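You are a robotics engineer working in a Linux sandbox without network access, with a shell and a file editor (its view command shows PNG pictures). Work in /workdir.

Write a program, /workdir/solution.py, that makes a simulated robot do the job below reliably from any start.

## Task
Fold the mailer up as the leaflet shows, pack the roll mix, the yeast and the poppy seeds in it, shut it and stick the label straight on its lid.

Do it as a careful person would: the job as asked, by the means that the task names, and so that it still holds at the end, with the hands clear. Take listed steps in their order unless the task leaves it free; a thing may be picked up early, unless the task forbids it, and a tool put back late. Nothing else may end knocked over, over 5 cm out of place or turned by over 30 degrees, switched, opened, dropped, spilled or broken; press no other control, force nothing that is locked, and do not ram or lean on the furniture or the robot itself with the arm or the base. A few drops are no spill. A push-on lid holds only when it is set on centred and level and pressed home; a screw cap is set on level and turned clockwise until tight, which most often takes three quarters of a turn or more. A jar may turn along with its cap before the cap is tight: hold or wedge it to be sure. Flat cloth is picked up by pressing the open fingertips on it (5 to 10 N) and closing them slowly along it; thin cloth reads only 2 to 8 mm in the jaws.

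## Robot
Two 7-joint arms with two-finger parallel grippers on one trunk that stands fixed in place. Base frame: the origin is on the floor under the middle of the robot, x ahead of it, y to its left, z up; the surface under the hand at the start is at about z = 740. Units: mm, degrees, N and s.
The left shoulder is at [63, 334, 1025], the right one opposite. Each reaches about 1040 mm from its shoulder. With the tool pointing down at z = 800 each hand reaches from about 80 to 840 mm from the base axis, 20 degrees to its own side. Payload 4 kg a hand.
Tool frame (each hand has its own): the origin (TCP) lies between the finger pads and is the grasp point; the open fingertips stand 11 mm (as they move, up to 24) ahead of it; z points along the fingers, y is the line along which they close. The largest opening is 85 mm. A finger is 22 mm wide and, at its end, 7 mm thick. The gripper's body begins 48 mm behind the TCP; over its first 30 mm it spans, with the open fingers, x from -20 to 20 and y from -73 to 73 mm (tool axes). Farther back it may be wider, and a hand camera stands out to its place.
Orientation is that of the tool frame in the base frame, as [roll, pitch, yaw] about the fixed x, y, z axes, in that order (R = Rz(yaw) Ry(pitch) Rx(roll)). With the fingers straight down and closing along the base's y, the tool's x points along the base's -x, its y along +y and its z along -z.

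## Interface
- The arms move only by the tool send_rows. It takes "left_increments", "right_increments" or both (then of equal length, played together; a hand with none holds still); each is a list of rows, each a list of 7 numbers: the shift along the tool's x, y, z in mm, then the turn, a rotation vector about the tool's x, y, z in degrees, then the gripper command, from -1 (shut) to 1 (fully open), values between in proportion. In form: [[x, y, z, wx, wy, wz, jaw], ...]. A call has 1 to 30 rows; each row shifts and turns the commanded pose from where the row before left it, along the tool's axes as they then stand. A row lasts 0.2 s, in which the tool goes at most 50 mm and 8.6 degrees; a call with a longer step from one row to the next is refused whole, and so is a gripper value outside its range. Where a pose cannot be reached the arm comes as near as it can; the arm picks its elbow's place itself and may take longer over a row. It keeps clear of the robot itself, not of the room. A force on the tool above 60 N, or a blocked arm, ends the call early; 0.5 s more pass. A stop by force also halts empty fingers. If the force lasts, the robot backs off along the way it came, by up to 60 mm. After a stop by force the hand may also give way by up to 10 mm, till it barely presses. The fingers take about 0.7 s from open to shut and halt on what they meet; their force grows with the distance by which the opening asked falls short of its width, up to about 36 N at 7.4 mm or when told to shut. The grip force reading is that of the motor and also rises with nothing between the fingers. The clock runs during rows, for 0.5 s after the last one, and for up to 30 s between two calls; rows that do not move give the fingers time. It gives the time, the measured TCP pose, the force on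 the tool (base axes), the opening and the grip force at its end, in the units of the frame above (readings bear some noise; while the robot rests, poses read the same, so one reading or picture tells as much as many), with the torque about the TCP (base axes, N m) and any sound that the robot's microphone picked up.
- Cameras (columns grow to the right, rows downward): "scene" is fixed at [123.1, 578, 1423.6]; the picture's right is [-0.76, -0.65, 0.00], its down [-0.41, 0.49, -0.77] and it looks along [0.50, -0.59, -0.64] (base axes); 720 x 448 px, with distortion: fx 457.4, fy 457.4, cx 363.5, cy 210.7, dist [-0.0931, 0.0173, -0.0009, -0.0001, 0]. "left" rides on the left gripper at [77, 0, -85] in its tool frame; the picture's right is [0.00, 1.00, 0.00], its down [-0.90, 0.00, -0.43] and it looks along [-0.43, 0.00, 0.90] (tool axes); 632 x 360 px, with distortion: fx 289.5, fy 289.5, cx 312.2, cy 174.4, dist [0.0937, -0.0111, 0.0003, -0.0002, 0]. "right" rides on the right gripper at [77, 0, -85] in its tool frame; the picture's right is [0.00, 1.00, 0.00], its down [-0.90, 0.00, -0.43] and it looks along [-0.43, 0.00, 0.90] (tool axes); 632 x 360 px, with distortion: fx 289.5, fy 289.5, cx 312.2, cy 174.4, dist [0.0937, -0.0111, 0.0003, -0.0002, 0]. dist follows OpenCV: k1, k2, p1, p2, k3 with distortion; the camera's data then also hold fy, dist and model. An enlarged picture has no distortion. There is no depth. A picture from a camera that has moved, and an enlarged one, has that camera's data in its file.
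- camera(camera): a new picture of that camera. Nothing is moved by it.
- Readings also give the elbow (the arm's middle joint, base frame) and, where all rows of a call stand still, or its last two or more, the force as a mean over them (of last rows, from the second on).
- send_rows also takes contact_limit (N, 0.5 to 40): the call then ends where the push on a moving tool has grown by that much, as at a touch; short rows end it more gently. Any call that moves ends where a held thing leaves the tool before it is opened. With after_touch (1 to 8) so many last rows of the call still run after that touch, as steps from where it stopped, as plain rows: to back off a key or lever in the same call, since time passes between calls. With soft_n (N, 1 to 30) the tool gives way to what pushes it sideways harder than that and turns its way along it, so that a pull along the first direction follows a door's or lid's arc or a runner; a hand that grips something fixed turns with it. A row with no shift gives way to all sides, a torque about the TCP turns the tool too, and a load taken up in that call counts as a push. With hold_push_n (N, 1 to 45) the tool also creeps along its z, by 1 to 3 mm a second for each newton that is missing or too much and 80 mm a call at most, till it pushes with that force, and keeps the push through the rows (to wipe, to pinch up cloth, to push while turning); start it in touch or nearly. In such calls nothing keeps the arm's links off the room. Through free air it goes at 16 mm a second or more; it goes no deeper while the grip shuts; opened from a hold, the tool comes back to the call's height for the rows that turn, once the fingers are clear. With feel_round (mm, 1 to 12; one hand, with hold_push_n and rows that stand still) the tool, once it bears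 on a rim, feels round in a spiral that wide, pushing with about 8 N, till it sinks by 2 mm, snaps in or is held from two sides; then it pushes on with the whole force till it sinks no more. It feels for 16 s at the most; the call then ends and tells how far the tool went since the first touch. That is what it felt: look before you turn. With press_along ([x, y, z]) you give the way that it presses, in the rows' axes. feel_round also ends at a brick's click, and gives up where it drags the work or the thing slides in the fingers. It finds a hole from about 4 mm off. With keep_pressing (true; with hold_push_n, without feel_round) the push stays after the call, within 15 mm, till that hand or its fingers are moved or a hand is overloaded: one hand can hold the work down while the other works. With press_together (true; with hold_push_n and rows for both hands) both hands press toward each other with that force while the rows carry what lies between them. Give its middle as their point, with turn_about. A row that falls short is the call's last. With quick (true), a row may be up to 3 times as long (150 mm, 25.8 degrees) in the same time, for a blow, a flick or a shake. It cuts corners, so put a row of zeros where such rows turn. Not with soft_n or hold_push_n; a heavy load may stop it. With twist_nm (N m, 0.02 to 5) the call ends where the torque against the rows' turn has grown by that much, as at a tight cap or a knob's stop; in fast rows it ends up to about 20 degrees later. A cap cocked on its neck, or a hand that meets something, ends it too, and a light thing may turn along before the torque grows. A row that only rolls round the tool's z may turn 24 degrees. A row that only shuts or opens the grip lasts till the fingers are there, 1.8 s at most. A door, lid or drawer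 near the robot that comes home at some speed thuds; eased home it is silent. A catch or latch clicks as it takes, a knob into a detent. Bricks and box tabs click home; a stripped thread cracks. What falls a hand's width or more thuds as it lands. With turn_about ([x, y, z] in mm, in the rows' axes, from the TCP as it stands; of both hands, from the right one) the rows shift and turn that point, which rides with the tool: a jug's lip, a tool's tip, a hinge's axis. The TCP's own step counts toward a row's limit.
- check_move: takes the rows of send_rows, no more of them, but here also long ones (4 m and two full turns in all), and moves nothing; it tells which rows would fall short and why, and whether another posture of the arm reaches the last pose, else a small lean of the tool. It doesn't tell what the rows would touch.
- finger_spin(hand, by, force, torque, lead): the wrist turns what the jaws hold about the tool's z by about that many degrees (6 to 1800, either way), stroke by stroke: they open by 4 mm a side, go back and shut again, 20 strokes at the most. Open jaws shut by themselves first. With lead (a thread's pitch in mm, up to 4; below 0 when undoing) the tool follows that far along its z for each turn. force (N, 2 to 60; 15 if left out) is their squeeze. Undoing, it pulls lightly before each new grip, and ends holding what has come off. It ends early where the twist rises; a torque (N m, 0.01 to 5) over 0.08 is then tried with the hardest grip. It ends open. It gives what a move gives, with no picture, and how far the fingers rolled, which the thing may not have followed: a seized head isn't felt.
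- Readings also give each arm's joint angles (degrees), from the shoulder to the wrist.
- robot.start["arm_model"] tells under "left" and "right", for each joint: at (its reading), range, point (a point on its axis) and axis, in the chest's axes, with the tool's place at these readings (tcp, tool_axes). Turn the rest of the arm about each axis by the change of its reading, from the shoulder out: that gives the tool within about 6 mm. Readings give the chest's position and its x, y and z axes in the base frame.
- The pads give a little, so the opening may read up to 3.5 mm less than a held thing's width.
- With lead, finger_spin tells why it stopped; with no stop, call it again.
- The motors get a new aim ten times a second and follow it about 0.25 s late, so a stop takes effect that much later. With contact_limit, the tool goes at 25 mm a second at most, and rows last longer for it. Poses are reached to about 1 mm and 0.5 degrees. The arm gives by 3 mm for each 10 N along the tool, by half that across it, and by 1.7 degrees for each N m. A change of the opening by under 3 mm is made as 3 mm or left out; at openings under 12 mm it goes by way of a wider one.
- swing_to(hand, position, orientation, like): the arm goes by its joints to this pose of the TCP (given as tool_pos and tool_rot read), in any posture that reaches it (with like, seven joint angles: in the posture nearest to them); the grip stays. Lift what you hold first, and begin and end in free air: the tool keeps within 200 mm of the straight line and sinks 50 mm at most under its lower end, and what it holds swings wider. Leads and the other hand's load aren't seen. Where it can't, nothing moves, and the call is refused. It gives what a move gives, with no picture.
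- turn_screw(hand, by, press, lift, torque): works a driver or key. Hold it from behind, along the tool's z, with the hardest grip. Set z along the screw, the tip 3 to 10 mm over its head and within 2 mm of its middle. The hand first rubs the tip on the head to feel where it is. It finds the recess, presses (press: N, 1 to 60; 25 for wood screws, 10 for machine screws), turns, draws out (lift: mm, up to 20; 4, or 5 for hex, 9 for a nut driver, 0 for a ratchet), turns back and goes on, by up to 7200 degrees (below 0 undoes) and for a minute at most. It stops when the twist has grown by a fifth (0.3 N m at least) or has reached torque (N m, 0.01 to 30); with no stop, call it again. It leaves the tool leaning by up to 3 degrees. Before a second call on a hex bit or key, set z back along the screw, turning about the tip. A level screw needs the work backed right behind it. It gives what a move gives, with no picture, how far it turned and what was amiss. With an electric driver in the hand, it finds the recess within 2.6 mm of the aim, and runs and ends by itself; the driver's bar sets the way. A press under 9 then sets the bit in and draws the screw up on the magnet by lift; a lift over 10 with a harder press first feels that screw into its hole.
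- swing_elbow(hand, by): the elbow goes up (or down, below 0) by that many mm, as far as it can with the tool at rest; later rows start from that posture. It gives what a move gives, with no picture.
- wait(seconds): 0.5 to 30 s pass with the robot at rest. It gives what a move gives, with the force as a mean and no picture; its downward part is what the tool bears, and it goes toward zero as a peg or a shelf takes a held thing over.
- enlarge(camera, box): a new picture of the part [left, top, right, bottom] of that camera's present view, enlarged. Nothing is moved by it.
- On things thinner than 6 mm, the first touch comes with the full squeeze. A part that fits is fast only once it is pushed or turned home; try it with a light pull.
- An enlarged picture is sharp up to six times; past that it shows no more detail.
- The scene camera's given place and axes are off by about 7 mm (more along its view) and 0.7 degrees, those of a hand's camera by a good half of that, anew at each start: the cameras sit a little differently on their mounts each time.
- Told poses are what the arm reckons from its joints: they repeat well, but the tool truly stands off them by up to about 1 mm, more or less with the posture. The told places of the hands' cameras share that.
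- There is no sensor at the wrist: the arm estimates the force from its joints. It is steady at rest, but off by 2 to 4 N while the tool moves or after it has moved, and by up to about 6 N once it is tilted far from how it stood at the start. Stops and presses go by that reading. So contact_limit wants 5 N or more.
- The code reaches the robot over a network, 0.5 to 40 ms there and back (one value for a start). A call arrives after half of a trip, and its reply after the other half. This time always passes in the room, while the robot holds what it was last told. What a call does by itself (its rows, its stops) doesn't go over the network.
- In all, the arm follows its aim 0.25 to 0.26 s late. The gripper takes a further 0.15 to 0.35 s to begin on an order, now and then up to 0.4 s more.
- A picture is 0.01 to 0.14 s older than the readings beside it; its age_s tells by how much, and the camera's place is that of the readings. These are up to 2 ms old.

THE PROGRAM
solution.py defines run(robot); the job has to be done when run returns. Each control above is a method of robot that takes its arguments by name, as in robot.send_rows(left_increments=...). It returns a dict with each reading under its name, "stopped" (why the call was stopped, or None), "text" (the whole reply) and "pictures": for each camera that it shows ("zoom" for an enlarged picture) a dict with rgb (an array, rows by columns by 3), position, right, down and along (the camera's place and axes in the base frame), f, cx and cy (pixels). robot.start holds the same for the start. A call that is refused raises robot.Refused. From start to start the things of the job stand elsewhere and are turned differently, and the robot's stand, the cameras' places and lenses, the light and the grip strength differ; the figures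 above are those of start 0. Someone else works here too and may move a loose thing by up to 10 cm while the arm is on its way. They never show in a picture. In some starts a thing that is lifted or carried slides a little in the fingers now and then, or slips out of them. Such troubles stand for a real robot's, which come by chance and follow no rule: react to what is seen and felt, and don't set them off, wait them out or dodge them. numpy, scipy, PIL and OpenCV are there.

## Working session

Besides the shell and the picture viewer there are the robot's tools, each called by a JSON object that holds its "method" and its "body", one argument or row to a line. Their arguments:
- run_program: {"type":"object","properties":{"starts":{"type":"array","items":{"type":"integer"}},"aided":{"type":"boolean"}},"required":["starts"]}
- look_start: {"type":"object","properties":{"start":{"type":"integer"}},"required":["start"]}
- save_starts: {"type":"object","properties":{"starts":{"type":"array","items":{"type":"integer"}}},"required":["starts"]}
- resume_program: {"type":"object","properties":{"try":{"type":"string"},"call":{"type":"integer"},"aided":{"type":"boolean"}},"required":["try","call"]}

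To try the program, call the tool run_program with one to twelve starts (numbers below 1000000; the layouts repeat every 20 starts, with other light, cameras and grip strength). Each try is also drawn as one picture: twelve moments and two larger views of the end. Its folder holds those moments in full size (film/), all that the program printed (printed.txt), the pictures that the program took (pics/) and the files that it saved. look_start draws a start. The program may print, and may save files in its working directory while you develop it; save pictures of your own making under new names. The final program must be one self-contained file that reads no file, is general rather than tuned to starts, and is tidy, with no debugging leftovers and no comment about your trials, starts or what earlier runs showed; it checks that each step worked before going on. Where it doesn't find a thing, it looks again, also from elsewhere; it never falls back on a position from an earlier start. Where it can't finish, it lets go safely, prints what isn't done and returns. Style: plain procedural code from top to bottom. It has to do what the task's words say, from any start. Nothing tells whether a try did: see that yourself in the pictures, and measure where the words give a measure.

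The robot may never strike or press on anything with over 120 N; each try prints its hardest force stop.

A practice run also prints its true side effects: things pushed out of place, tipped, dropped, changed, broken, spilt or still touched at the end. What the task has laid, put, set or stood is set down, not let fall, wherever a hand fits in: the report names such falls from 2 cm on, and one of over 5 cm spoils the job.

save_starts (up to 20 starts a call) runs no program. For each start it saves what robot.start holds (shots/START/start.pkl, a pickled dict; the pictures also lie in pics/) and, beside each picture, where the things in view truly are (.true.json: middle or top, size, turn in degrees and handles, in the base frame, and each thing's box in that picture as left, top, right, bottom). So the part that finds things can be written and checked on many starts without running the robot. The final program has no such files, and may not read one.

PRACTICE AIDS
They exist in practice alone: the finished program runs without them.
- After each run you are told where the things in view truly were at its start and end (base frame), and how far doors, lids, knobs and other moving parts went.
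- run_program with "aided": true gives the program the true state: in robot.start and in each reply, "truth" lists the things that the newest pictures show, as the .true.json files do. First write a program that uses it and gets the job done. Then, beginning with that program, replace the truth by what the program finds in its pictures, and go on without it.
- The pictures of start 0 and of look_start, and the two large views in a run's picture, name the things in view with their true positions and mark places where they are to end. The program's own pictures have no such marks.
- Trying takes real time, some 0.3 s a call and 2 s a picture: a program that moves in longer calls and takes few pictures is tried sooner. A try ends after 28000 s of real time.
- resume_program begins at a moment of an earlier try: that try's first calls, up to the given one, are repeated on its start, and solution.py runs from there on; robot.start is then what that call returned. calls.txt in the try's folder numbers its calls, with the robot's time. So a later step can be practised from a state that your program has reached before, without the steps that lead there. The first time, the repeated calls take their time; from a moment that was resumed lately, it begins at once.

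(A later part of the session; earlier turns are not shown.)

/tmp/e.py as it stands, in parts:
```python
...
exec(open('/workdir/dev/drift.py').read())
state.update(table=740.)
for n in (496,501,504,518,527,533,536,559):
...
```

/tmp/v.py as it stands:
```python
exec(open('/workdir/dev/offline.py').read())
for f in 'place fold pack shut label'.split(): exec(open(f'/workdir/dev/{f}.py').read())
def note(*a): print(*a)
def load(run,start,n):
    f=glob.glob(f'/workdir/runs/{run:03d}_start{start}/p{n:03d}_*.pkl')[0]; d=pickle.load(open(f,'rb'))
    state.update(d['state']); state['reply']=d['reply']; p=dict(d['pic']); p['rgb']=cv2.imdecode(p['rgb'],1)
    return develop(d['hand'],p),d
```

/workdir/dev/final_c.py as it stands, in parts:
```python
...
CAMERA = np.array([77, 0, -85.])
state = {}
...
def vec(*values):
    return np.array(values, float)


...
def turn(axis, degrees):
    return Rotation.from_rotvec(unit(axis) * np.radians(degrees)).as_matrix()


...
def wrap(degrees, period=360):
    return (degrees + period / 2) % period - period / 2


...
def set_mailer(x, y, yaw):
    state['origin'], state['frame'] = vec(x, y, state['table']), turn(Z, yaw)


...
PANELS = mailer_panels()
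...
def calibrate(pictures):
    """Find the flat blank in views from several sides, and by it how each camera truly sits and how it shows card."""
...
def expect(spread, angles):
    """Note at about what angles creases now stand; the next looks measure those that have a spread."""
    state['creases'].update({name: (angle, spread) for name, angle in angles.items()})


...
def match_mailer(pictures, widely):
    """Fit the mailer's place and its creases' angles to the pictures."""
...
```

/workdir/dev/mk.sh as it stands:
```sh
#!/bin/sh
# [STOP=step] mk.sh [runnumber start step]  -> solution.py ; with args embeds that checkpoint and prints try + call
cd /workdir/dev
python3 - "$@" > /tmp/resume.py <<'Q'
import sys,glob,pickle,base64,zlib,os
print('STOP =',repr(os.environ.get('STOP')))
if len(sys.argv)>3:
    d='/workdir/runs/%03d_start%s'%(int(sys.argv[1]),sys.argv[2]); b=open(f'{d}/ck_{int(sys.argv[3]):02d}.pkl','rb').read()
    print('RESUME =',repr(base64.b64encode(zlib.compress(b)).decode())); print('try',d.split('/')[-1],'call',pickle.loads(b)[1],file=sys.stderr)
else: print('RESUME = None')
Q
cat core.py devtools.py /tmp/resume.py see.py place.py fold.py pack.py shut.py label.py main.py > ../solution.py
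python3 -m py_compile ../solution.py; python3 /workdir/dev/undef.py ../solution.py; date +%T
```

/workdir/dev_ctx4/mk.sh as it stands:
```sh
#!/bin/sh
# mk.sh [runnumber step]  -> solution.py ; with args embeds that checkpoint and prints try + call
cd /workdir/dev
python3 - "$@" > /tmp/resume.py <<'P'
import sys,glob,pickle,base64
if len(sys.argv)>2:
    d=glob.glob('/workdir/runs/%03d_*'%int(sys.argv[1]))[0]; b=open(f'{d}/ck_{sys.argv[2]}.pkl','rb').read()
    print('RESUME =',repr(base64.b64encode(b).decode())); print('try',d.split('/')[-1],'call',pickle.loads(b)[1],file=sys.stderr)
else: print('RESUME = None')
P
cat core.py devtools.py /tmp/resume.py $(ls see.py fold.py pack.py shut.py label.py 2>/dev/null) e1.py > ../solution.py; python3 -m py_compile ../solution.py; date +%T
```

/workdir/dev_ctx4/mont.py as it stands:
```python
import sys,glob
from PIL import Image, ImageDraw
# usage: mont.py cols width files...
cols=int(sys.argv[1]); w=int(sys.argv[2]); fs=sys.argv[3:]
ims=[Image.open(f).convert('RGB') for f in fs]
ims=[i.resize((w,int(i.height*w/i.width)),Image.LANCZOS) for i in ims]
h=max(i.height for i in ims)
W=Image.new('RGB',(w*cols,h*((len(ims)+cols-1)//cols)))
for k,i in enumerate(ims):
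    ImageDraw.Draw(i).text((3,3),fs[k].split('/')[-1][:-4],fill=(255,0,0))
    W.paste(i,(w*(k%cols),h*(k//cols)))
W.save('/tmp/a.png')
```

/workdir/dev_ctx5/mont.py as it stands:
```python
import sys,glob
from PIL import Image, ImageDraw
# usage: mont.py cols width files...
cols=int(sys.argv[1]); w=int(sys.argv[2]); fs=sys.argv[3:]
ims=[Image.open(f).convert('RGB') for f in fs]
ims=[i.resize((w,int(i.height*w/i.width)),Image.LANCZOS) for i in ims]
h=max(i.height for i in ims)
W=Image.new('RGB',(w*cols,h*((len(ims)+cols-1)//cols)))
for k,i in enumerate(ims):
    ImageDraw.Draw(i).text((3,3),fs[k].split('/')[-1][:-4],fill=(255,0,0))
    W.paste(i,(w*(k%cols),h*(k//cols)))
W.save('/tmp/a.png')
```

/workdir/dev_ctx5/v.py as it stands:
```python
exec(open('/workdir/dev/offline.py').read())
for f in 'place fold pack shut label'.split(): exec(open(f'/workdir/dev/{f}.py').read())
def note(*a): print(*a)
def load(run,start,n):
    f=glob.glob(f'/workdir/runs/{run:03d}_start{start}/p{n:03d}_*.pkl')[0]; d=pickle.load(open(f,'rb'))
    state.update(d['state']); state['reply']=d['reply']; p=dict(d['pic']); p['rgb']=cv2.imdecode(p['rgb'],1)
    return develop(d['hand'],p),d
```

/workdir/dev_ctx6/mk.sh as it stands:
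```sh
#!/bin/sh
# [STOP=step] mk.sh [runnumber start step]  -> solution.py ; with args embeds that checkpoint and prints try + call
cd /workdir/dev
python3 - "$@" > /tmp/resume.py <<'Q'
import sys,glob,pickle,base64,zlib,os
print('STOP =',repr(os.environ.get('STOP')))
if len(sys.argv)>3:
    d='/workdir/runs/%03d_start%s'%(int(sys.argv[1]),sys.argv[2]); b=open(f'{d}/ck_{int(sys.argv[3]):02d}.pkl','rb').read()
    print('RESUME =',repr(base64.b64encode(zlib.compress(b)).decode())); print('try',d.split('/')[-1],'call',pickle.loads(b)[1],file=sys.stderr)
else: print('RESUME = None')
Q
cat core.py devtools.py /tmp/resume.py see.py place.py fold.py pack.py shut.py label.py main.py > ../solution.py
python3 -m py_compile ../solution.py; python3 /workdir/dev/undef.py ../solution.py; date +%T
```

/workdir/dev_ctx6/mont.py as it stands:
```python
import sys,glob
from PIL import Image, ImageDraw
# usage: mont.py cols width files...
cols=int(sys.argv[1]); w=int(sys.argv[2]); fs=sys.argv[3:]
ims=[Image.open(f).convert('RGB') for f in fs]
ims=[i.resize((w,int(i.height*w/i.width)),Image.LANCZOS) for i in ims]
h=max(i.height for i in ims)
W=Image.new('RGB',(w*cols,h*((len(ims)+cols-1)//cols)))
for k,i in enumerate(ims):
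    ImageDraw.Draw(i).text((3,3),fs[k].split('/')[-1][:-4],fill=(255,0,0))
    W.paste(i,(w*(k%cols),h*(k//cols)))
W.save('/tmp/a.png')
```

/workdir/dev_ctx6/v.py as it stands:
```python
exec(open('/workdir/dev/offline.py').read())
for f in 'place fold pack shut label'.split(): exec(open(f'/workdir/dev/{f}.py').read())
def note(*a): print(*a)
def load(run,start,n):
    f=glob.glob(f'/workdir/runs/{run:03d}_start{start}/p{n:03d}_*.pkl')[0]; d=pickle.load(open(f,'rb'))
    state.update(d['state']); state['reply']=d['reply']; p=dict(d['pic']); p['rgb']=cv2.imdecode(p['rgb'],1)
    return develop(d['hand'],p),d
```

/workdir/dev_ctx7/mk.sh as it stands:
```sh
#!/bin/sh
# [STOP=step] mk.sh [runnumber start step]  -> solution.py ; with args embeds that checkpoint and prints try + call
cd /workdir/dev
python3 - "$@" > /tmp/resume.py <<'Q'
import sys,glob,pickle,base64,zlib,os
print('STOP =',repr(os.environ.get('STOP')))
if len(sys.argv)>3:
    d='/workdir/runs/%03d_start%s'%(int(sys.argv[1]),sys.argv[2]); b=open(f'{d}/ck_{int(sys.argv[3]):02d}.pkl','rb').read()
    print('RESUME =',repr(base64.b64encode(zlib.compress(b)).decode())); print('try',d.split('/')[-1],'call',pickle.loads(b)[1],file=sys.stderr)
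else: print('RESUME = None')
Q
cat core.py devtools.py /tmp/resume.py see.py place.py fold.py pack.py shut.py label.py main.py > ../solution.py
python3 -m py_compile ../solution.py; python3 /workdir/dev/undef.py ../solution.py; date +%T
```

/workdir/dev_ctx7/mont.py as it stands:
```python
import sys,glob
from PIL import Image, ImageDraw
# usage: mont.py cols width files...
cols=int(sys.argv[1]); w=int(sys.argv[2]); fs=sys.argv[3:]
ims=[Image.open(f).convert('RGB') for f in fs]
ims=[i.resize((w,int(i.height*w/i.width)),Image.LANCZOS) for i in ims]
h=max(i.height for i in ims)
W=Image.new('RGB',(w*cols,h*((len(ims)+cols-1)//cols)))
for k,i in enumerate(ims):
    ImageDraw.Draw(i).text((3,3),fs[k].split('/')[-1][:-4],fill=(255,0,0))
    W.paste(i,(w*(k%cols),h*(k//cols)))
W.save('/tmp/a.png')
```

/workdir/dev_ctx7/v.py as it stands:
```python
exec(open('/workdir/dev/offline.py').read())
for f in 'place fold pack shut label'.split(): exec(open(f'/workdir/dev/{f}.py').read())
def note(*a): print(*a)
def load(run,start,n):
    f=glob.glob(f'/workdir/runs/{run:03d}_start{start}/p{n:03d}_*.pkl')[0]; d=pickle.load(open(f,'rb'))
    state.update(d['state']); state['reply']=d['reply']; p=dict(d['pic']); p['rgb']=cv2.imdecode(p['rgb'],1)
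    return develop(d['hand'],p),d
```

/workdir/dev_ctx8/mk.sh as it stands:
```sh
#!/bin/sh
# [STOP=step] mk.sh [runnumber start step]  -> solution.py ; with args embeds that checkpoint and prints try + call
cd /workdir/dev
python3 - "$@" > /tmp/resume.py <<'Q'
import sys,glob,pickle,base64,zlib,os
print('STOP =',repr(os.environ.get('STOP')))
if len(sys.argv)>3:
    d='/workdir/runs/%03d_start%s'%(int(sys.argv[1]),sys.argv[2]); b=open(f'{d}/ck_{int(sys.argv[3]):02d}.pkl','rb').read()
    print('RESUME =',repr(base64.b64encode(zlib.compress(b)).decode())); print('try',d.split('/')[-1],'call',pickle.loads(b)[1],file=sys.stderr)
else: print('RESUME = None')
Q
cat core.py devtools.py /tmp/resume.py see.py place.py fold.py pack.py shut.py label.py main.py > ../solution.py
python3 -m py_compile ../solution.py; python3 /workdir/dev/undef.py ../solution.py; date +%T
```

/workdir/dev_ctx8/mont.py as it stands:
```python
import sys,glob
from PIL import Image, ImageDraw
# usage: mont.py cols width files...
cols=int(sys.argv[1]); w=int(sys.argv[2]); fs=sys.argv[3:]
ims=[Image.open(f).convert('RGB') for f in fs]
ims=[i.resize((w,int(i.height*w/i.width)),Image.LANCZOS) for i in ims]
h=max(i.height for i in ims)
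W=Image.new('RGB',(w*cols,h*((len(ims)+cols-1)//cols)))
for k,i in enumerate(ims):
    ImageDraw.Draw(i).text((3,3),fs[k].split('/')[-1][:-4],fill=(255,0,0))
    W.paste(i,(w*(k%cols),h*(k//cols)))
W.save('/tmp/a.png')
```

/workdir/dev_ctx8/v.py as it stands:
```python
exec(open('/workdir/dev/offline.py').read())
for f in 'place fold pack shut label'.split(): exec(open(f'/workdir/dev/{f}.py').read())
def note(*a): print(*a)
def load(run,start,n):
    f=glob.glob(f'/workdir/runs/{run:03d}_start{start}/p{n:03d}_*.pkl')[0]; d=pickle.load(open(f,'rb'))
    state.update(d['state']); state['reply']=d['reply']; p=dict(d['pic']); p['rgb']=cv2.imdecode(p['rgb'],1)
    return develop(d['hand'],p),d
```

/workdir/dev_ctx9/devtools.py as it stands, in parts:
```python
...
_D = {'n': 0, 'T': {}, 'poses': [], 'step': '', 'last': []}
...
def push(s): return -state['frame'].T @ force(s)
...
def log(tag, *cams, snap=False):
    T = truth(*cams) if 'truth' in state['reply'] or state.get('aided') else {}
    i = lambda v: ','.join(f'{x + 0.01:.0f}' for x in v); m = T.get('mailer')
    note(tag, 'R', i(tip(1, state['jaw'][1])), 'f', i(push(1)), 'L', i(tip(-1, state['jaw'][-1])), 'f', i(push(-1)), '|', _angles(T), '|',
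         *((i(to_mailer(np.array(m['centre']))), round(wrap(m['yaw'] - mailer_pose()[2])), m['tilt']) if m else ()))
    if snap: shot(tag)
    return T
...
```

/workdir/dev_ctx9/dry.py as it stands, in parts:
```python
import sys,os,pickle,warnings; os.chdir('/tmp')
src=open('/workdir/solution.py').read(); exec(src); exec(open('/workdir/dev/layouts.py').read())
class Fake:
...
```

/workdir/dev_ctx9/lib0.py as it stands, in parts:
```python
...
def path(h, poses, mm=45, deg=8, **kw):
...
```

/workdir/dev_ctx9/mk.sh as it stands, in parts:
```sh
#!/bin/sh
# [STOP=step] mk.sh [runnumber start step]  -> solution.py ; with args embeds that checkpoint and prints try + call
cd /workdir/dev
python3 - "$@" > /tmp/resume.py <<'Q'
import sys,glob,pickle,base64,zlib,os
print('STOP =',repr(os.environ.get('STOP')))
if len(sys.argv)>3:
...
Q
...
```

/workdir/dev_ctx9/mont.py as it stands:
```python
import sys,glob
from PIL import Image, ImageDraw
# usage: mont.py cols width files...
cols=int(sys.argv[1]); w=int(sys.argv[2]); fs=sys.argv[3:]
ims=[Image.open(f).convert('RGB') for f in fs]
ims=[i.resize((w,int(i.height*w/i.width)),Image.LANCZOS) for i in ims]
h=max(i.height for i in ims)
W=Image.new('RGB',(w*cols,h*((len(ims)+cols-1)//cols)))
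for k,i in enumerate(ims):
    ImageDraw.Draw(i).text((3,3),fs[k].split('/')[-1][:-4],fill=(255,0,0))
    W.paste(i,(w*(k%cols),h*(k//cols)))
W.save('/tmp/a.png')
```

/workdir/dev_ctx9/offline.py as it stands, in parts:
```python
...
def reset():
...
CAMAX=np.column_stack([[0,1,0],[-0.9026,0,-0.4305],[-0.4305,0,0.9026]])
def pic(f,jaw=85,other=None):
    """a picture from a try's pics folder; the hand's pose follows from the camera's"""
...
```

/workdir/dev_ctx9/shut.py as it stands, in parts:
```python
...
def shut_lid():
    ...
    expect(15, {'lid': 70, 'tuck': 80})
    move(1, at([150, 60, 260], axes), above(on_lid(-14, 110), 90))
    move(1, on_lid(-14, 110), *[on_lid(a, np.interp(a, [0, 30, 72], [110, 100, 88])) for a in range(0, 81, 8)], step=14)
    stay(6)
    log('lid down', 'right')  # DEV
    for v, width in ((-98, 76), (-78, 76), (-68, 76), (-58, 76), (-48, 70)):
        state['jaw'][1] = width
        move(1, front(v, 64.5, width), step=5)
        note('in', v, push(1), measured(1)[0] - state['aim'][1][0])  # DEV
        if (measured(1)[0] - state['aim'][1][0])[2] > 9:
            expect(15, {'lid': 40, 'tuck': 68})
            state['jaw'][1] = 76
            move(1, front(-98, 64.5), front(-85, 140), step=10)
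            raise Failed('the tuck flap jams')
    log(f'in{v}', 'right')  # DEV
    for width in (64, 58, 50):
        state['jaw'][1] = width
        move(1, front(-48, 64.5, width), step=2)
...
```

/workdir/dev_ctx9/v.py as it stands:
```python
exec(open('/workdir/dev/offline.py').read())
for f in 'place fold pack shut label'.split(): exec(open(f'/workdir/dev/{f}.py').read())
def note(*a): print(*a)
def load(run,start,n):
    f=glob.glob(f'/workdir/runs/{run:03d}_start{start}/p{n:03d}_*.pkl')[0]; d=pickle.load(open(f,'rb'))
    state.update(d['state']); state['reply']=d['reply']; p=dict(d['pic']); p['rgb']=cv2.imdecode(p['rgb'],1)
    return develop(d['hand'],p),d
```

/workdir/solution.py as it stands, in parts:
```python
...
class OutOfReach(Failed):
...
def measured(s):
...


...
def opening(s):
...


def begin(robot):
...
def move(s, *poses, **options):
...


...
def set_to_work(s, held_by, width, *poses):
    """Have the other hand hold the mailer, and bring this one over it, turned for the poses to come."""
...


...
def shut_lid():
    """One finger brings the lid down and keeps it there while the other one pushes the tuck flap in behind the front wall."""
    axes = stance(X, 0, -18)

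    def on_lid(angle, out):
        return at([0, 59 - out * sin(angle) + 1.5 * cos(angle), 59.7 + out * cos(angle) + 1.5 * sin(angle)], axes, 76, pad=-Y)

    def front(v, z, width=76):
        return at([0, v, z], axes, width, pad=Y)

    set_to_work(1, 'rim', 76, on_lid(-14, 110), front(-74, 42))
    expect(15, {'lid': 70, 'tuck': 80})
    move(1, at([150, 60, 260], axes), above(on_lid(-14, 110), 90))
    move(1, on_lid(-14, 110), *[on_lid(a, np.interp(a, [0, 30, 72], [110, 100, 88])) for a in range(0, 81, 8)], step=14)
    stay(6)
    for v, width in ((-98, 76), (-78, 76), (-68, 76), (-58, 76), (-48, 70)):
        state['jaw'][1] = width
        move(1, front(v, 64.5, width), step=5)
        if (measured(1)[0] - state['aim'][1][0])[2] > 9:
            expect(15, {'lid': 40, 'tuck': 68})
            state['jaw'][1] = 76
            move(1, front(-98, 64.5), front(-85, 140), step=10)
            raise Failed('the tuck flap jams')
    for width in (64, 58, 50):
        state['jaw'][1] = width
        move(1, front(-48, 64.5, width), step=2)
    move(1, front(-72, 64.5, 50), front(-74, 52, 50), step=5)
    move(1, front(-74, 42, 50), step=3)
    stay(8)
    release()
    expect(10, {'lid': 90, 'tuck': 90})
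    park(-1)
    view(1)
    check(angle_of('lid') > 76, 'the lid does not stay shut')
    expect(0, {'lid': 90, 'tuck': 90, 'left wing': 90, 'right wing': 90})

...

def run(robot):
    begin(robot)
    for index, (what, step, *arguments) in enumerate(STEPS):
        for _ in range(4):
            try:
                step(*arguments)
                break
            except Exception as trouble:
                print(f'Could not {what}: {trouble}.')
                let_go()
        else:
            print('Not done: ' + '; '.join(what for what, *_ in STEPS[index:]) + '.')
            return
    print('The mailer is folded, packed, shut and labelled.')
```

```bash
cd /workdir/runs/068_start261/pics; python3 ../../../dev/mont.py 4 400 433_right.png 437_left.png 449_right.png 610_left.png 655_right.png 660_right.png 686_right.png 709_right.png 735_right.png 738_right.png 761_right.png 787_right.png 797_right.png 810_left.png 817_left.png 934_left.png;  python3 - <<'E'
L=[l.split() for l in open('../calls.txt')]
t=[float(l[1]) for l in L]
f=lambda a,b:' '.join(f"{i+1}:{round(t[i]-t[i-1],1)}"+('' if L[i][3]=='send_rows' else L[i][3][:3]) for i in range(a,b))
print(t[385],f(385,420)); print(t[595],f(595,740))
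E
```

```text
707.1 386:2.7 387:2.4 388:1.6 389:1.0 390:0.0cam 391:1.0 392:2.8 393:1.6 394:0.1cam 395:2.9 396:2.2 397:1.3 398:2.2 399:0.9 400:1.0 401:0.9 402:1.1 403:1.0 404:0.0cam 405:1.0 406:2.8 407:1.6 408:0.1cam 409:2.7 410:13.7swi 411:2.7 412:0.9 413:0.1cam 414:3.7 415:1.0 416:0.0cam 417:2.2 418:0.9 419:3.0 420:0.7
1111.0 596:2.5 597:2.4 598:2.5 599:1.0 600:1.9 601:1.0 602:0.0cam 603:2.6 604:6.7swi 605:2.3 606:1.8 607:0.0cam 608:2.0 609:5.1 610:6.6 611:1.1 612:2.4 613:1.3 614:1.3 615:1.5 616:1.5 617:1.7 618:0.9 619:1.2 620:2.6 621:1.5 622:0.7 623:2.8 624:6.6 625:2.5 626:1.0 627:0.7 628:1.2 629:1.9 630:1.6 631:0.9 632:0.0cam 633:2.3 634:1.7 635:2.2 636:0.9 637:0.9 638:1.0 639:1.4 640:1.4swi 641:2.3 642:1.7 643:0.0cam 644:1.2 645:5.8 646:0.9 647:1.0 648:1.5 649:1.5 650:1.6 651:1.2swi 652:2.4 653:1.6 654:0.1cam 655:2.0 656:5.2 657:6.5 658:1.1 659:1.4 660:0.9 661:1.8 662:1.6 663:1.5 664:1.5 665:1.5 666:2.0 667:1.5 668:1.0 669:1.9 670:1.9 671:1.5 672:6.6 673:2.5 674:1.1 675:0.8 676:0.9 677:1.9 678:1.6 679:0.9 680:0.1cam 681:1.5 682:0.9 683:0.1cam 684:2.2 685:1.7 686:2.2 687:0.9 688:1.0 689:0.9 690:1.4 691:0.9swi 692:2.3 693:1.7 694:0.1cam 695:1.2 696:6.5 697:1.7 698:0.9 699:1.5 700:1.2 701:1.2 702:0.9swi 703:2.3 704:1.7 705:0.0cam 706:2.2 707:5.1 708:6.6 709:1.1 710:1.4 711:0.9 712:1.5 713:2.0 714:0.7 715:1.0 716:1.4 717:1.2 718:1.4 719:0.8 720:1.5 721:1.4 722:6.5 723:2.6 724:1.1 725:0.8 726:0.9 727:2.1 728:1.5 729:1.0 730:0.0cam 731:1.1 732:2.7 733:0.9 734:0.1cam 735:1.0 736:2.3 737:3.5swi 738:2.3 739:1.7 740:0.0cam
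```

View /tmp/a.png

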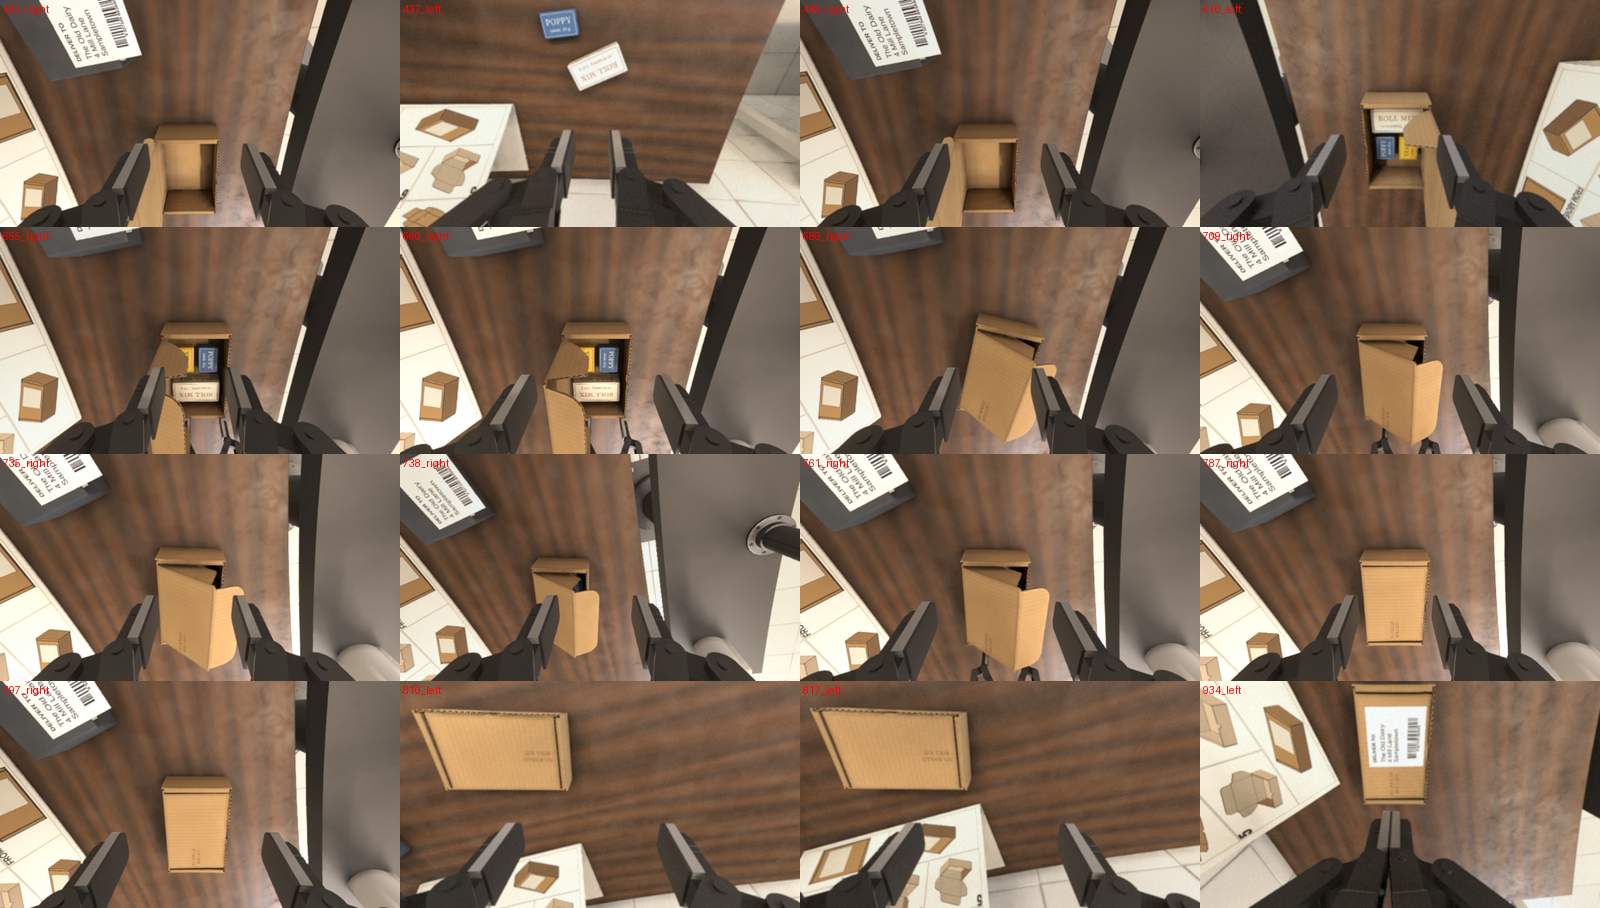

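```bash
cd /workdir; sed -i 's/^state.update(table=740.)$/reset()/' /tmp/e.py; python3 /tmp/e.py; grep -h -A14 "16shut_lid" runs/06[45]*/log.txt | grep -v "look\|==" | cut -c1-175 | head -64
```

```text
496 [ 399.  283. 1030.] -175
501 [399. 278. 841.] -92
504 [399. 279. 766.] -92
518 [ 453.  -50. 1031.] -177
527 [ 494.  279. 1031.] -177
533 [496. 284. 842.] 94
536 [493. 282. 766.] 95
559 [ 494.  277. 1030.] -179
heading -264.6622030999347 -177.0 [-306.   86. -740.] plan (-10, np.float64(12.54447061352866)) (-10, np.float64(12.54447061352866)) with over (-20, np.float64(-52.02186923989785))
[ 50.   9.  53. 103.  -8.  71. -91.]
   [ 14.  44.  28. 110. -54.  44. -43.] [ 346.  260. 1326.]
   [ 20.  38.  33. 116. -57.  42. -58.] [ 301.  244. 1359.]
   [ 38.  33.  41. 131. -76.  24. -99.] [ 243.  188. 1376.]
   [  47.   35.   46.  132.  -75.   22. -123.] [ 222.  153. 1371.]
   [  80.   35.   63.  131.  -57.   29. -159.] [ 100.   92. 1370.]
   [  91.   45.   66.  117.  -53.   40. -179.] [  54.   30. 1320.]
   [  94.   54.   67.  100.  -51.   50. -195.] [  35.   -9. 1272.]
   [  91.   59.   59.  103.  -59.   42. -190.] [  53.  -32. 1239.]
heading -84.66220309993469 -177.0 [-306.   86. -740.] plan (20, np.float64(12.544470613528631)) (20, np.float64(12.544470613528631)) with over (20, np.float64(12.544470613528631))
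[-55.  15. -74. 103.  15.  73.  62.]
   [ -9.  51. -41. 104.  55.  58.  22.] [ 382.  381. 1291.]
   [-12.  45. -46. 110.  57.  58.  36.] [ 350.  391. 1324.]
   [-22.  41. -56. 128.  78.  44.  68.] [ 314.  432. 1344.]
   [-27.  40. -59. 132.  82.  40.  83.] [ 303.  455. 1345.]
   [-10.  36. -64. 131.  71.  47.  73.] [ 303.  374. 1366.]
   [  8.  43. -62. 117.  67.  56.  69.] [ 342.  290. 1334.]
   [ 22.  50. -59. 100.  65.  64.  70.] [ 358.  211. 1298.]
   [ 25.  56. -53. 103.  74.  58.  63.] [ 378.  185. 1259.]
-20 [ 75.  47.  28. 103. -16.  27. 135.] [  42.   32.   38.  132.  -69.   17. -127.]
0 [ 57.  44.   0. 103.  28.  29.  97.] [ 14.  27.  -0. 132.  35.   7. 129.]
20 [ 39.  47. -28. 103.  56.  41.  73.] [-15.  32. -38. 132.  77.  25.  88.]
40 [ 26.  55. -51. 103.  73.  57.  63.] [-30.  44. -64. 132.  84.  45.  82.]
60 [ 18.  67. -70. 103.  84.  74.  60.] [-36.  58. -81. 132.  87.  64.  80.]
1051 lid down R 1,-61,77 f -1,-2,-2 L -107,-19,56 f -0,2,-28 | L=70 RLW=92 TF=66 | -0,0,1 0 0
1052 in -98 [-1.5 -4.5 -0.9] [-0.3 -1.8 -0.1]
1053 in -78 [-1.7 -0.8 -0.9] [-0.8 -0.8  0.1]
1055 in -68 [-3.7 -2.9 -2.6] [-0.5 -1.   0.2]
1056 in -58 [-2.6 -0.1 -2.6] [-1.8  0.3  0.9]
1057 in -48 [-3.7 -0.3 -6.4] [0.3 0.  4.2]
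1057 in-48 R -0,-14,80 f -4,-0,-6 L -107,-19,56 f 0,2,-27 | BW=90 L=54 TF=108 | -0,0,1 0 0
1059   ! ['stopped in row 2 (right hand): LEFT']
1064 w50 R 0,-20,74 f -2,-7,-2 L -106,-19,56 f 0,3,-34 | L=68 TF=121 | -0,1,1 0 0
1065   ! ['stopped in row 3 (right hand): LEFT']
1068 home R -1,-51,51 f -1,-3,-2 L -106,-20,56 f 1,5,-33 | L=90 TF=90 | 1,1,1 0 0
1078   ! ['stopped in row 3 (left hand): LEFT']
--
988 lid down R 0,-61,77 f -0,1,-3 L -106,-17,56 f -1,0,-29 | L=69 RLW=95 TF=70 | -1,-1,1 -1 0
988 in -98 [-1.2 -0.2 -3.1] [ 0.4 -0.3  0.2]
990 in -78 [-2.6  2.8 -3. ] [-0.5  0.3  0.6]
990 in -68 [-2.2  4.5 -4.9] [-0.2 -0.1  1.1]
991 in -58 [-2.6  2.4 -3.3] [-0.3 -0.1  0.8]
992 in -48 [-3.9  3.2 -5.1] [-0.4  0.1  2.4]
992 in-48 R -0,-15,78 f -4,3,-5 L -106,-17,56 f -1,0,-29 | BW=90 L=54 TF=106 | -1,-1,1 -1 0
995   ! ['stopped in row 2 (right hand): LEFT']
997   ! ['stopped in row 3 (right hand): LEFT']
998 w50 R 0,-23,73 f -1,-1,-4 L -105,-18,55 f -2,1,-34 | L=68 TF=119 | -0,-1,1 -1 0
1002 home R -0,-50,50 f -2,2,-4 L -105,-18,55 f -2,0,-33 | L=91 TF=89 | -0,-1,1 -1 0
1012   ! ['stopped in row 3 (left hand): LEFT']
--
1037 lid down R 1,-60,77 f -0,3,-3 L -105,-19,56 f 1,1,-27 | L=69 RLW=98 TF=68 | -0,-1,1 0 0
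1038 in -98 [-1.   1.1 -2.3] [ 0.7 -0.9  0.5]
1040 in -78 [-1.2  3.2 -2.4] [ 0.6 -0.6  1.5]
1040 in -68 [ 0.1  4.6 -3.1] [-0.2 -0.9  1.8]
1041 in -58 [ 0.9  4.7 -2.2] [-0.6 -1.   1.6]
1043 in -48 [-0.2  1.3 -5.6] [ 2.6 -1.   3.5]
1043 in-48 R 1,-12,79 f -0,1,-6 L -105,-19,56 f 1,1,-27 | BW=90 L=51 TF=108 | -0,-1,1 0 0
1047 w50 R 1,-15,76 f -1,-7,-4 L -105,-19,56 f 2,2,-27 | BW=91 L=54 TF=116 | -0,-2,1 -1 0
1049   ! ['stopped in row 5 (right hand): LEFT']
1052 home R 0,-49,51 f 0,1,-3 L -107,-21,41 f 1,1,-1 | LWT=86 L=91 TF=89 | 6,-9,1 -3 0
1068 alone R 141,16,243 f -0,1,0 L -331,-79,270 f 0,0,1 |  | -1,1,1 0 0
--
1088 lid down R 0,-61,77 f 1,-2,-5 L -107,-17,57 f 1,-2,-28 | L=69 RLW=95 TF=70 | -3,-1,1 0 0
1088 in -98 [ 1.8 -2.5 -3.7] [ 0.4 -1.4  0.5]
1090 in -78 [-0.1  3.6 -3.8] [-0.8 -1.   1.5]
1091 in -68 [-0.4  2.1 -4.8] [-0.6 -0.7  2.1]
1092   ! ['stopped in row 2 (right hand): LEFT']
1093 in -58 [-1.6  1.5 -3.1] [-0.3 -0.4  1.3]
1095 in -48 [-1.5  0.2 -5. ] [-0.   0.4  0.7]
1095 in-48 R -0,-15,76 f -1,0,-5 L -107,-17,57 f 0,2,-31 | BW=90 L=55 TF=106 | -2,0,1 0 0
1097   ! ['stopped in row 2 (right hand): LEFT']
1100   ! ['stopped in row 3 (right hand): LEFT']
1101 w50 R -0,-22,74 f -1,-2,-3 L -106,-19,56 f 0,3,-34 | LOW=90 L=66 TF=119 | -1,-2,1 -1 0
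1104 home R -0,-50,50 f 1,-1,-3 L -106,-19,56 f 0,3,-34 | L=91 TF=89 | -1,-2,1 -1 0
1115   ! ['stopped in row 4 (left hand): LEFT']
--
1088 lid down R 0,-60,77 f 2,-1,-3 L -105,-19,56 f 1,1,-28 | L=69 RLW=96 TF=71 | 0,-0,1 0 0
1089 in -98 [ 1.1 -1.6 -3.2] [ 0.3 -0.8  0.2]
1090 in -78 [ 0.2  3.3 -2.3] [-0.2 -0.8  1.3]
1091 in -68 [-1.7  3.  -2.9] [-0.7 -0.6  1.7]
1092 in -58 [-1.9  2.3 -3.1] [-0.3 -0.5  1.9]
1094 in -48 [-1.6  1.6 -6.5] [ 1.1 -0.6  3.2]
1094 in-48 R 1,-13,79 f -2,2,-6 L -105,-19,56 f 1,1,-28 | BW=90 L=52 TF=104 | 0,-0,1 0 0
1097   ! ['stopped in row 2 (right hand): LEFT']
1100 w50 R -0,-22,74 f -1,-4,-2 L -106,-20,53 f 1,3,-25 | L=69 TF=122 | 0,-1,1 0 0
1101   ! ['stopped in row 4 (right hand): LEFT']
1106 home R -0,-50,50 f -1,0,-4 L -107,-18,53 f 6,-1,-31 | L=91 TF=89 | 1,-1,1 0 0
1116   ! ['stopped in row 3 (left hand): LEFT']
```

```bash
cd /workdir; cat > dev/synth.py <<'E'
# helpers to rebuild a state from the pictures of a clean try
exec(open('/workdir/dev/v.py').read())
import os
def note(*a): pass
def found_note(*a): state['fn']=a
def files(d): return sorted([f for f in glob.glob(d+'/pics/*_[lr]*.png') if '/000_' not in f],key=lambda f:int(os.path.basename(f).split('_')[0]))
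def setup(d):
    global F
    reset(); state.update(hold=None,creases={},packs={}); F=files(d); calibrate([pic(f) for f in F[:6]]); return F
def tray():
    expect(0,{k:90 for k in PANELS if 'wall' in k or 'ear' in k}); expect(0,{'front':89,'back':89})
def P(n,jaw=85): return pic([f for f in F if os.path.basename(f).startswith(f'{n}_')][0],jaw)
def assumed(p,u,v):
    """the mailer pose that the program assumed for a view from u,v with the camera along +-u"""
    R=p['axes']@CAMAX.T; tcp=p['position']-R@CAMERA; yaw=np.degrees(np.arctan2(R[1,0],R[0,0])); yaw=-90+wrap(yaw+90,180); o=tcp-turn(Z,yaw)@vec(u,v,0); return vec(o[0],o[1],yaw)
E
cat > /tmp/e.py <<'E'
exec(open('/workdir/dev/synth.py').read())
setup('/workdir/runs/068_start261'); tray(); print(state['mount'])
for n in (623,637,642,655,660,686,709,735,761,787): print(n,assumed(P(n),150,0))
expect(0,{'left wing':96,'right wing':96}); expect(8,{'tuck':68}); expect(3,{'lid':0})
for n,j in ((655,42),(660,76)):
    set_mailer(*assumed(P(n),150,0)); state['hold']=(-1,'rim'); expect(15,{'right wing':96,'left wing':96}); print(match_mailer([P(n,j)],False),state['fit'])
set_mailer(*assumed(P(686),150,0)); expect(0,{'left wing':96,'right wing':96})
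keepk={k:state[k] for k in ('mount','card','creases','origin','frame','hold')}
pickle.dump(keepk,open('/tmp/keep261.pkl','wb'))
E
python3 /tmp/e.py
```

```text
{1: array([ 4.2, -2.9,  3.8,  0.3, -0.1, -0.2]), -1: array([ 1.9, -0.6,  4.1, -0.2, -0. , -0.2])}
623 [418.6  56.3 -89.8]
637 [275.8 -50.5 -16.2]
642 [419.8  56.6 -89.6]
655 [420.   57.7 -90. ]
660 [420.8  57.7 -89.9]
686 [419.7  57.8 -89.6]
709 [ 411.    50.  -103.1]
735 [ 411.8   52.7 -103. ]
761 [ 420.3   46.5 -104.3]
787 [ 422.3   46.9 -104.7]
True (array([419.1,  57.3, -89.6,  96. ,  96.2,  69.1,   2. ]), array([ 0.8,  0.4,  0.5,  9.3, 14.1,  5.5,  1. ]), np.float64(0.7804878048780488), ['left wing', 'right wing', 'tuck', 'lid'])
True (array([418.9,  57.4, -89.6,  98.9,  94.5,  69.7,   1.5]), array([ 0.6,  0.4,  0.3,  9.1, 12.7,  2.5,  0.3]), np.float64(0.7589285714285714), ['left wing', 'right wing', 'tuck', 'lid'])
```

```bash
cd /workdir; cp solution.py /tmp/clean_c.py; STOP=16 dev/mk.sh; python3 - <<'E'
import pickle,base64
s=open('/workdir/solution.py').read()
b=base64.b64encode(open('/tmp/keep261.pkl','rb').read()).decode()
s=s.replace("    set_to_work(1, 'rim', 76, on_lid(-14, 110), front(-74, 42))\n","")
s=s.replace("        note('in', v, push(1), measured(1)[0] - state['aim'][1][0])  # DEV\n","        note('in', v, push(1), measured(1)[0] - state['aim'][1][0]); log('in', 'right', snap=v > -60)\n")
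s=s.replace("        move(1, front(-48, 64.5, width), step=2)\n","        move(1, front(-48, 64.5, width), step=2); log(f'w{width} {opening(1)}', 'right', snap=True)\n")
s=s.replace("    move(1, front(-72, 64.5, 50), front(-74, 52, 50), step=5)\n","    for vv, zz in ((-56, 64.5), (-64, 64.5), (-72, 64.5), (-74, 52)):\n        move(1, front(vv, zz, 50), step=5); log(f'out{vv}', 'right', snap=True)\n")
s+=f'''

def run(robot):
    begin(robot); state.update(_pickle.loads(_b64.b64decode({b!r}))); state['aided'] = True; state['jaw'] = {{1: 76, -1: 62}}
    state['scene'] = {{k: v for k, v in robot.camera(camera='scene')['pictures']['scene'].items() if k != 'rgb'}}
    _D['step'] = 'shut'; log('begin', 'right', 'scene', snap=True)
    try: shut_lid()
    except Exception as e: print(repr(e))
    print(open('log.txt').read())
'''
open('/workdir/solution.py','w').write(s)
E
python3 -m py_compile solution.py
```

```text
13:41:39
```

{"method": "resume_program", "body": {
  "try": "068_start261",
  "call": 606,
  "aided": true
}}

```text
start 261: the program ran to its end; ended at 1179 s after 57 calls; force stops 0; side effects: none; picture: runs/069_start261/film.png
truly, at the start (base frame, mm): mailer middle [401.0, 102.0, 741.0], turned -104.0 degrees; roll mix middle [614.0, 396.0, 756.0], turned -65.0 degrees; mailer inside top [405.0, 101.0, 743.0], turned -104.0 degrees; yeast middle [407.0, 440.0, 750.0], turned -83.0 degrees; poppy seeds middle [559.0, 270.0, 750.0], turned 98.0 degrees; label middle [534.0, -235.0, 815.0], turned -78.0 degrees; mailer left inner wall middle [446.0, 289.0, 741.0], turned to 0.0 degrees (shut 90.0, open 0.0); mailer right outer wall middle [370.0, -21.0, 741.0], turned to -0.0 degrees (shut 90.0, open 0.0); mailer right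 wall top middle [363.0, -53.0, 741.0], turned to 0.0 degrees (shut 90.0, open 0.0); mailer right front ear middle [288.0, 5.0, 741.0], turned to -0.0 degrees (shut 90.0, open 0.0); mailer right back ear middle [456.0, -36.0, 741.0], turned to 0.0 degrees (shut 90.0, open 0.0); mailer left wall top middle [439.0, 258.0, 741.0], turned to 0.0 degrees (shut 90.0, open 0.0); mailer right inner wall middle [355.0, -84.0, 741.0], turned to 0.0 degrees (shut 90.0, open 0.0); mailer front wall middle [315.0, 123.0, 741.0], turned to 0.0 degrees (shut 90.0, open 0.0); mailer back wall middle [486.0, 81.0, 741.0], turned to -0.0 degrees (shut 90.0, open 0.0); mailer left outer wall middle [431.0, 226.0, 741.0], turned to -0.0 degrees (shut 90.0, open 0.0)
truly, at the end (base frame, mm): mailer middle [413.0, 53.0, 741.0], turned -93.0 degrees; roll mix middle [417.0, 102.0, 759.0], turned -6.0 degrees; mailer inside top [417.0, 53.0, 743.0], turned -93.0 degrees; yeast middle [437.0, 30.0, 753.0], turned 87.0 degrees; poppy seeds middle [387.0, 32.0, 753.0], turned 86.0 degrees; label middle [534.0, -235.0, 815.0], turned -78.0 degrees; mailer right wall top middle [407.0, -42.0, 800.0], turned to 88.3 degrees (shut 90.0, open 0.0); mailer right lid wing middle [408.0, -31.0, 776.0], turned to 96.8 degrees (shut 90.0, open 0.0); mailer right outer wall middle [407.0, -45.0, 771.0], turned to 89.5 degrees (shut 90.0, open 0.0); mailer right inner wall middle [407.0, -38.0, 771.0], turned to 91.0 degrees (shut 90.0, open 0.0); mailer right back ear middle [439.0, -44.0, 769.0], turned to 89.5 degrees (shut 90.0, open 0.0); mailer right front ear middle [374.0, -40.0, 770.0], turned to 89.5 degrees (shut 90.0, open 0.0); mailer lid middle [413.0, 53.0, 797.0], turned to 91.0 degrees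 (shut 90.0, open 0.0); mailer back wall middle [471.0, 50.0, 771.0], turned to 91.1 degrees (shut 90.0, open 0.0); mailer tuck flap middle [357.0, 56.0, 770.0], turned to 88.6 degrees (shut 90.0, open 0.0); mailer front wall middle [354.0, 57.0, 770.0], turned to 89.3 degrees (shut 90.0, open 0.0)
truly, parts that move: mailer left inner wall turns from 90 (shut) to 0 (open) degrees: 0 at the start, 0 to 140.3 on the way, 93 at the end; mailer right outer wall turns from 90 (shut) to 0 (open) degrees: -0 at the start, -0.1 to 90.5 on the way, 89.5 at the end; mailer right wall top turns from 90 (shut) to 0 (open) degrees: 0 at the start, -2.8 to 89 on the way, 88.3 at the end; mailer right front ear turns from 90 (shut) to 0 (open) degrees: -0 at the start, -35.7 to 122.8 on the way, 89.5 at the end; mailer right back ear turns from 90 (shut) to 0 (open) degrees: 0 at the start, -60.7 to 122.1 on the way, 89.5 at the end; mailer left wall top turns from 90 (shut) to 0 (open) degrees: 0 at the start, -2.8 to 86.9 on the way, 86.3 at the end; mailer right inner wall turns from 90 (shut) to 0 (open) degrees: 0 at the start, 0 to 140.3 on the way, 91 at the end; mailer front wall turns from 90 (shut) to 0 (open) degrees: 0 at the start, 0 to 150.3 on the way, 89.3 at the end
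1128 begin R 150,-0,251 f 1,-0,-1 L -102,-19,57 f 2,0,-34 | BW=90 FW=90 LBE=90 LFE=90 LIW=93 LLW=97 LOW=90 LWT=86 TF=66 | 1,0,1 0 0
1142 lid down R 1,-65,64 f -1,0,-4 L -102,-19,57 f 2,0,-34 | L=78 RLW=98 TF=70 | 1,0,1 0 0
1143 in -98 [-0.7 -0.2  0.3] [-1.  -0.3 -1. ]
1143 in R 0,-63,75 f -1,-0,0 L -102,-19,57 f 2,0,-34 | L=70 | 1,0,1 0 0
1145 in -78 [ 0.1  1.9 -1.7] [-0.7 -0.1 -0.5]
1145 in R 0,-43,76 f 0,2,-2 L -102,-19,57 f 2,0,-34 | L=66 TF=76 | 1,0,1 0 0
1146 in -68 [-0.3  2.6 -1.6] [-1.3 -0.3  0. ]
1146 in R 0,-33,76 f -0,3,-2 L -102,-19,57 f 2,0,-34 | L=63 TF=89 | 1,0,1 0 0
1147 in -58 [-1.2  3.6 -1.9] [-1.1 -0.1 -0.3]
1147 in R 0,-23,76 f -1,4,-2 L -102,-19,57 f 2,0,-34 | L=61 TF=100 | 1,0,1 0 0
1148 in -48 [-1.6  4.  -2.8] [-1.1 -0.2 -0.1]
1148 in R 0,-16,75 f -2,4,-3 L -102,-19,57 f 2,0,-34 | TF=111 | 1,0,1 0 0
1148 in-48 R 0,-16,75 f -2,4,-3 L -102,-19,57 f 2,0,-34 |  | 1,0,1 0 0
1149 w64 63.6 R 0,-17,75 f 1,-1,-2 L -102,-19,57 f 2,0,-34 | L=60 TF=115 | 1,0,1 0 0
1151   ! ['stopped in row 2 (right hand): LEFT']
1152 w58 56.8 R 0,-20,74 f -1,2,-4 L -102,-19,58 f 2,0,-10 | L=64 RLW=97 | 1,-1,1 0 0
1154 w50 48.8 R 1,-21,73 f -1,-2,-3 L -102,-20,58 f 3,1,-10 | L=67 TF=126 | 2,-3,1 -1 0
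1154 w50 R 1,-21,73 f -1,-2,-3 L -102,-20,58 f 3,1,-10 |  | 2,-3,1 -1 0
1156   ! ['stopped in row 2 (right hand): LEFT']
1156 out-56 R 1,-29,73 f -2,-1,-3 L -102,-19,59 f 3,0,-8 | L=69 TF=116 | 4,-5,1 -2 0
1158   ! ['stopped in row 2 (right hand): LEFT']
1159 out-64 R -0,-39,73 f -1,-4,-3 L -103,-19,59 f 2,0,-7 | L=72 TF=102 | 4,-6,1 -3 0
1160 out-72 R 0,-48,72 f -2,-3,-2 L -103,-19,59 f 3,0,-7 | L=74 TF=101 | 5,-7,2 -3 0
1162 out-74 R -0,-50,60 f 2,-0,-3 L -103,-19,59 f 2,0,-7 | L=83 TF=96 | 5,-7,1 -3 0
1164 home R -0,-50,50 f 1,-0,-5 L -103,-19,59 f 2,0,-7 | L=91 TF=89 | 5,-7,1 -3 0
1179 look p1 m=0.90 at [413.  53. -93.] err [-3.   0.7  0.4] T=90~10/89 L=89~9/91
1179 alone R 145,17,244 f 0,1,-1 L -333,-26,271 f 1,-1,-2 | BW=91 RBE=90 RFE=90 RIW=91 ROW=90 RWT=88 | 1,3,1 0 0
```

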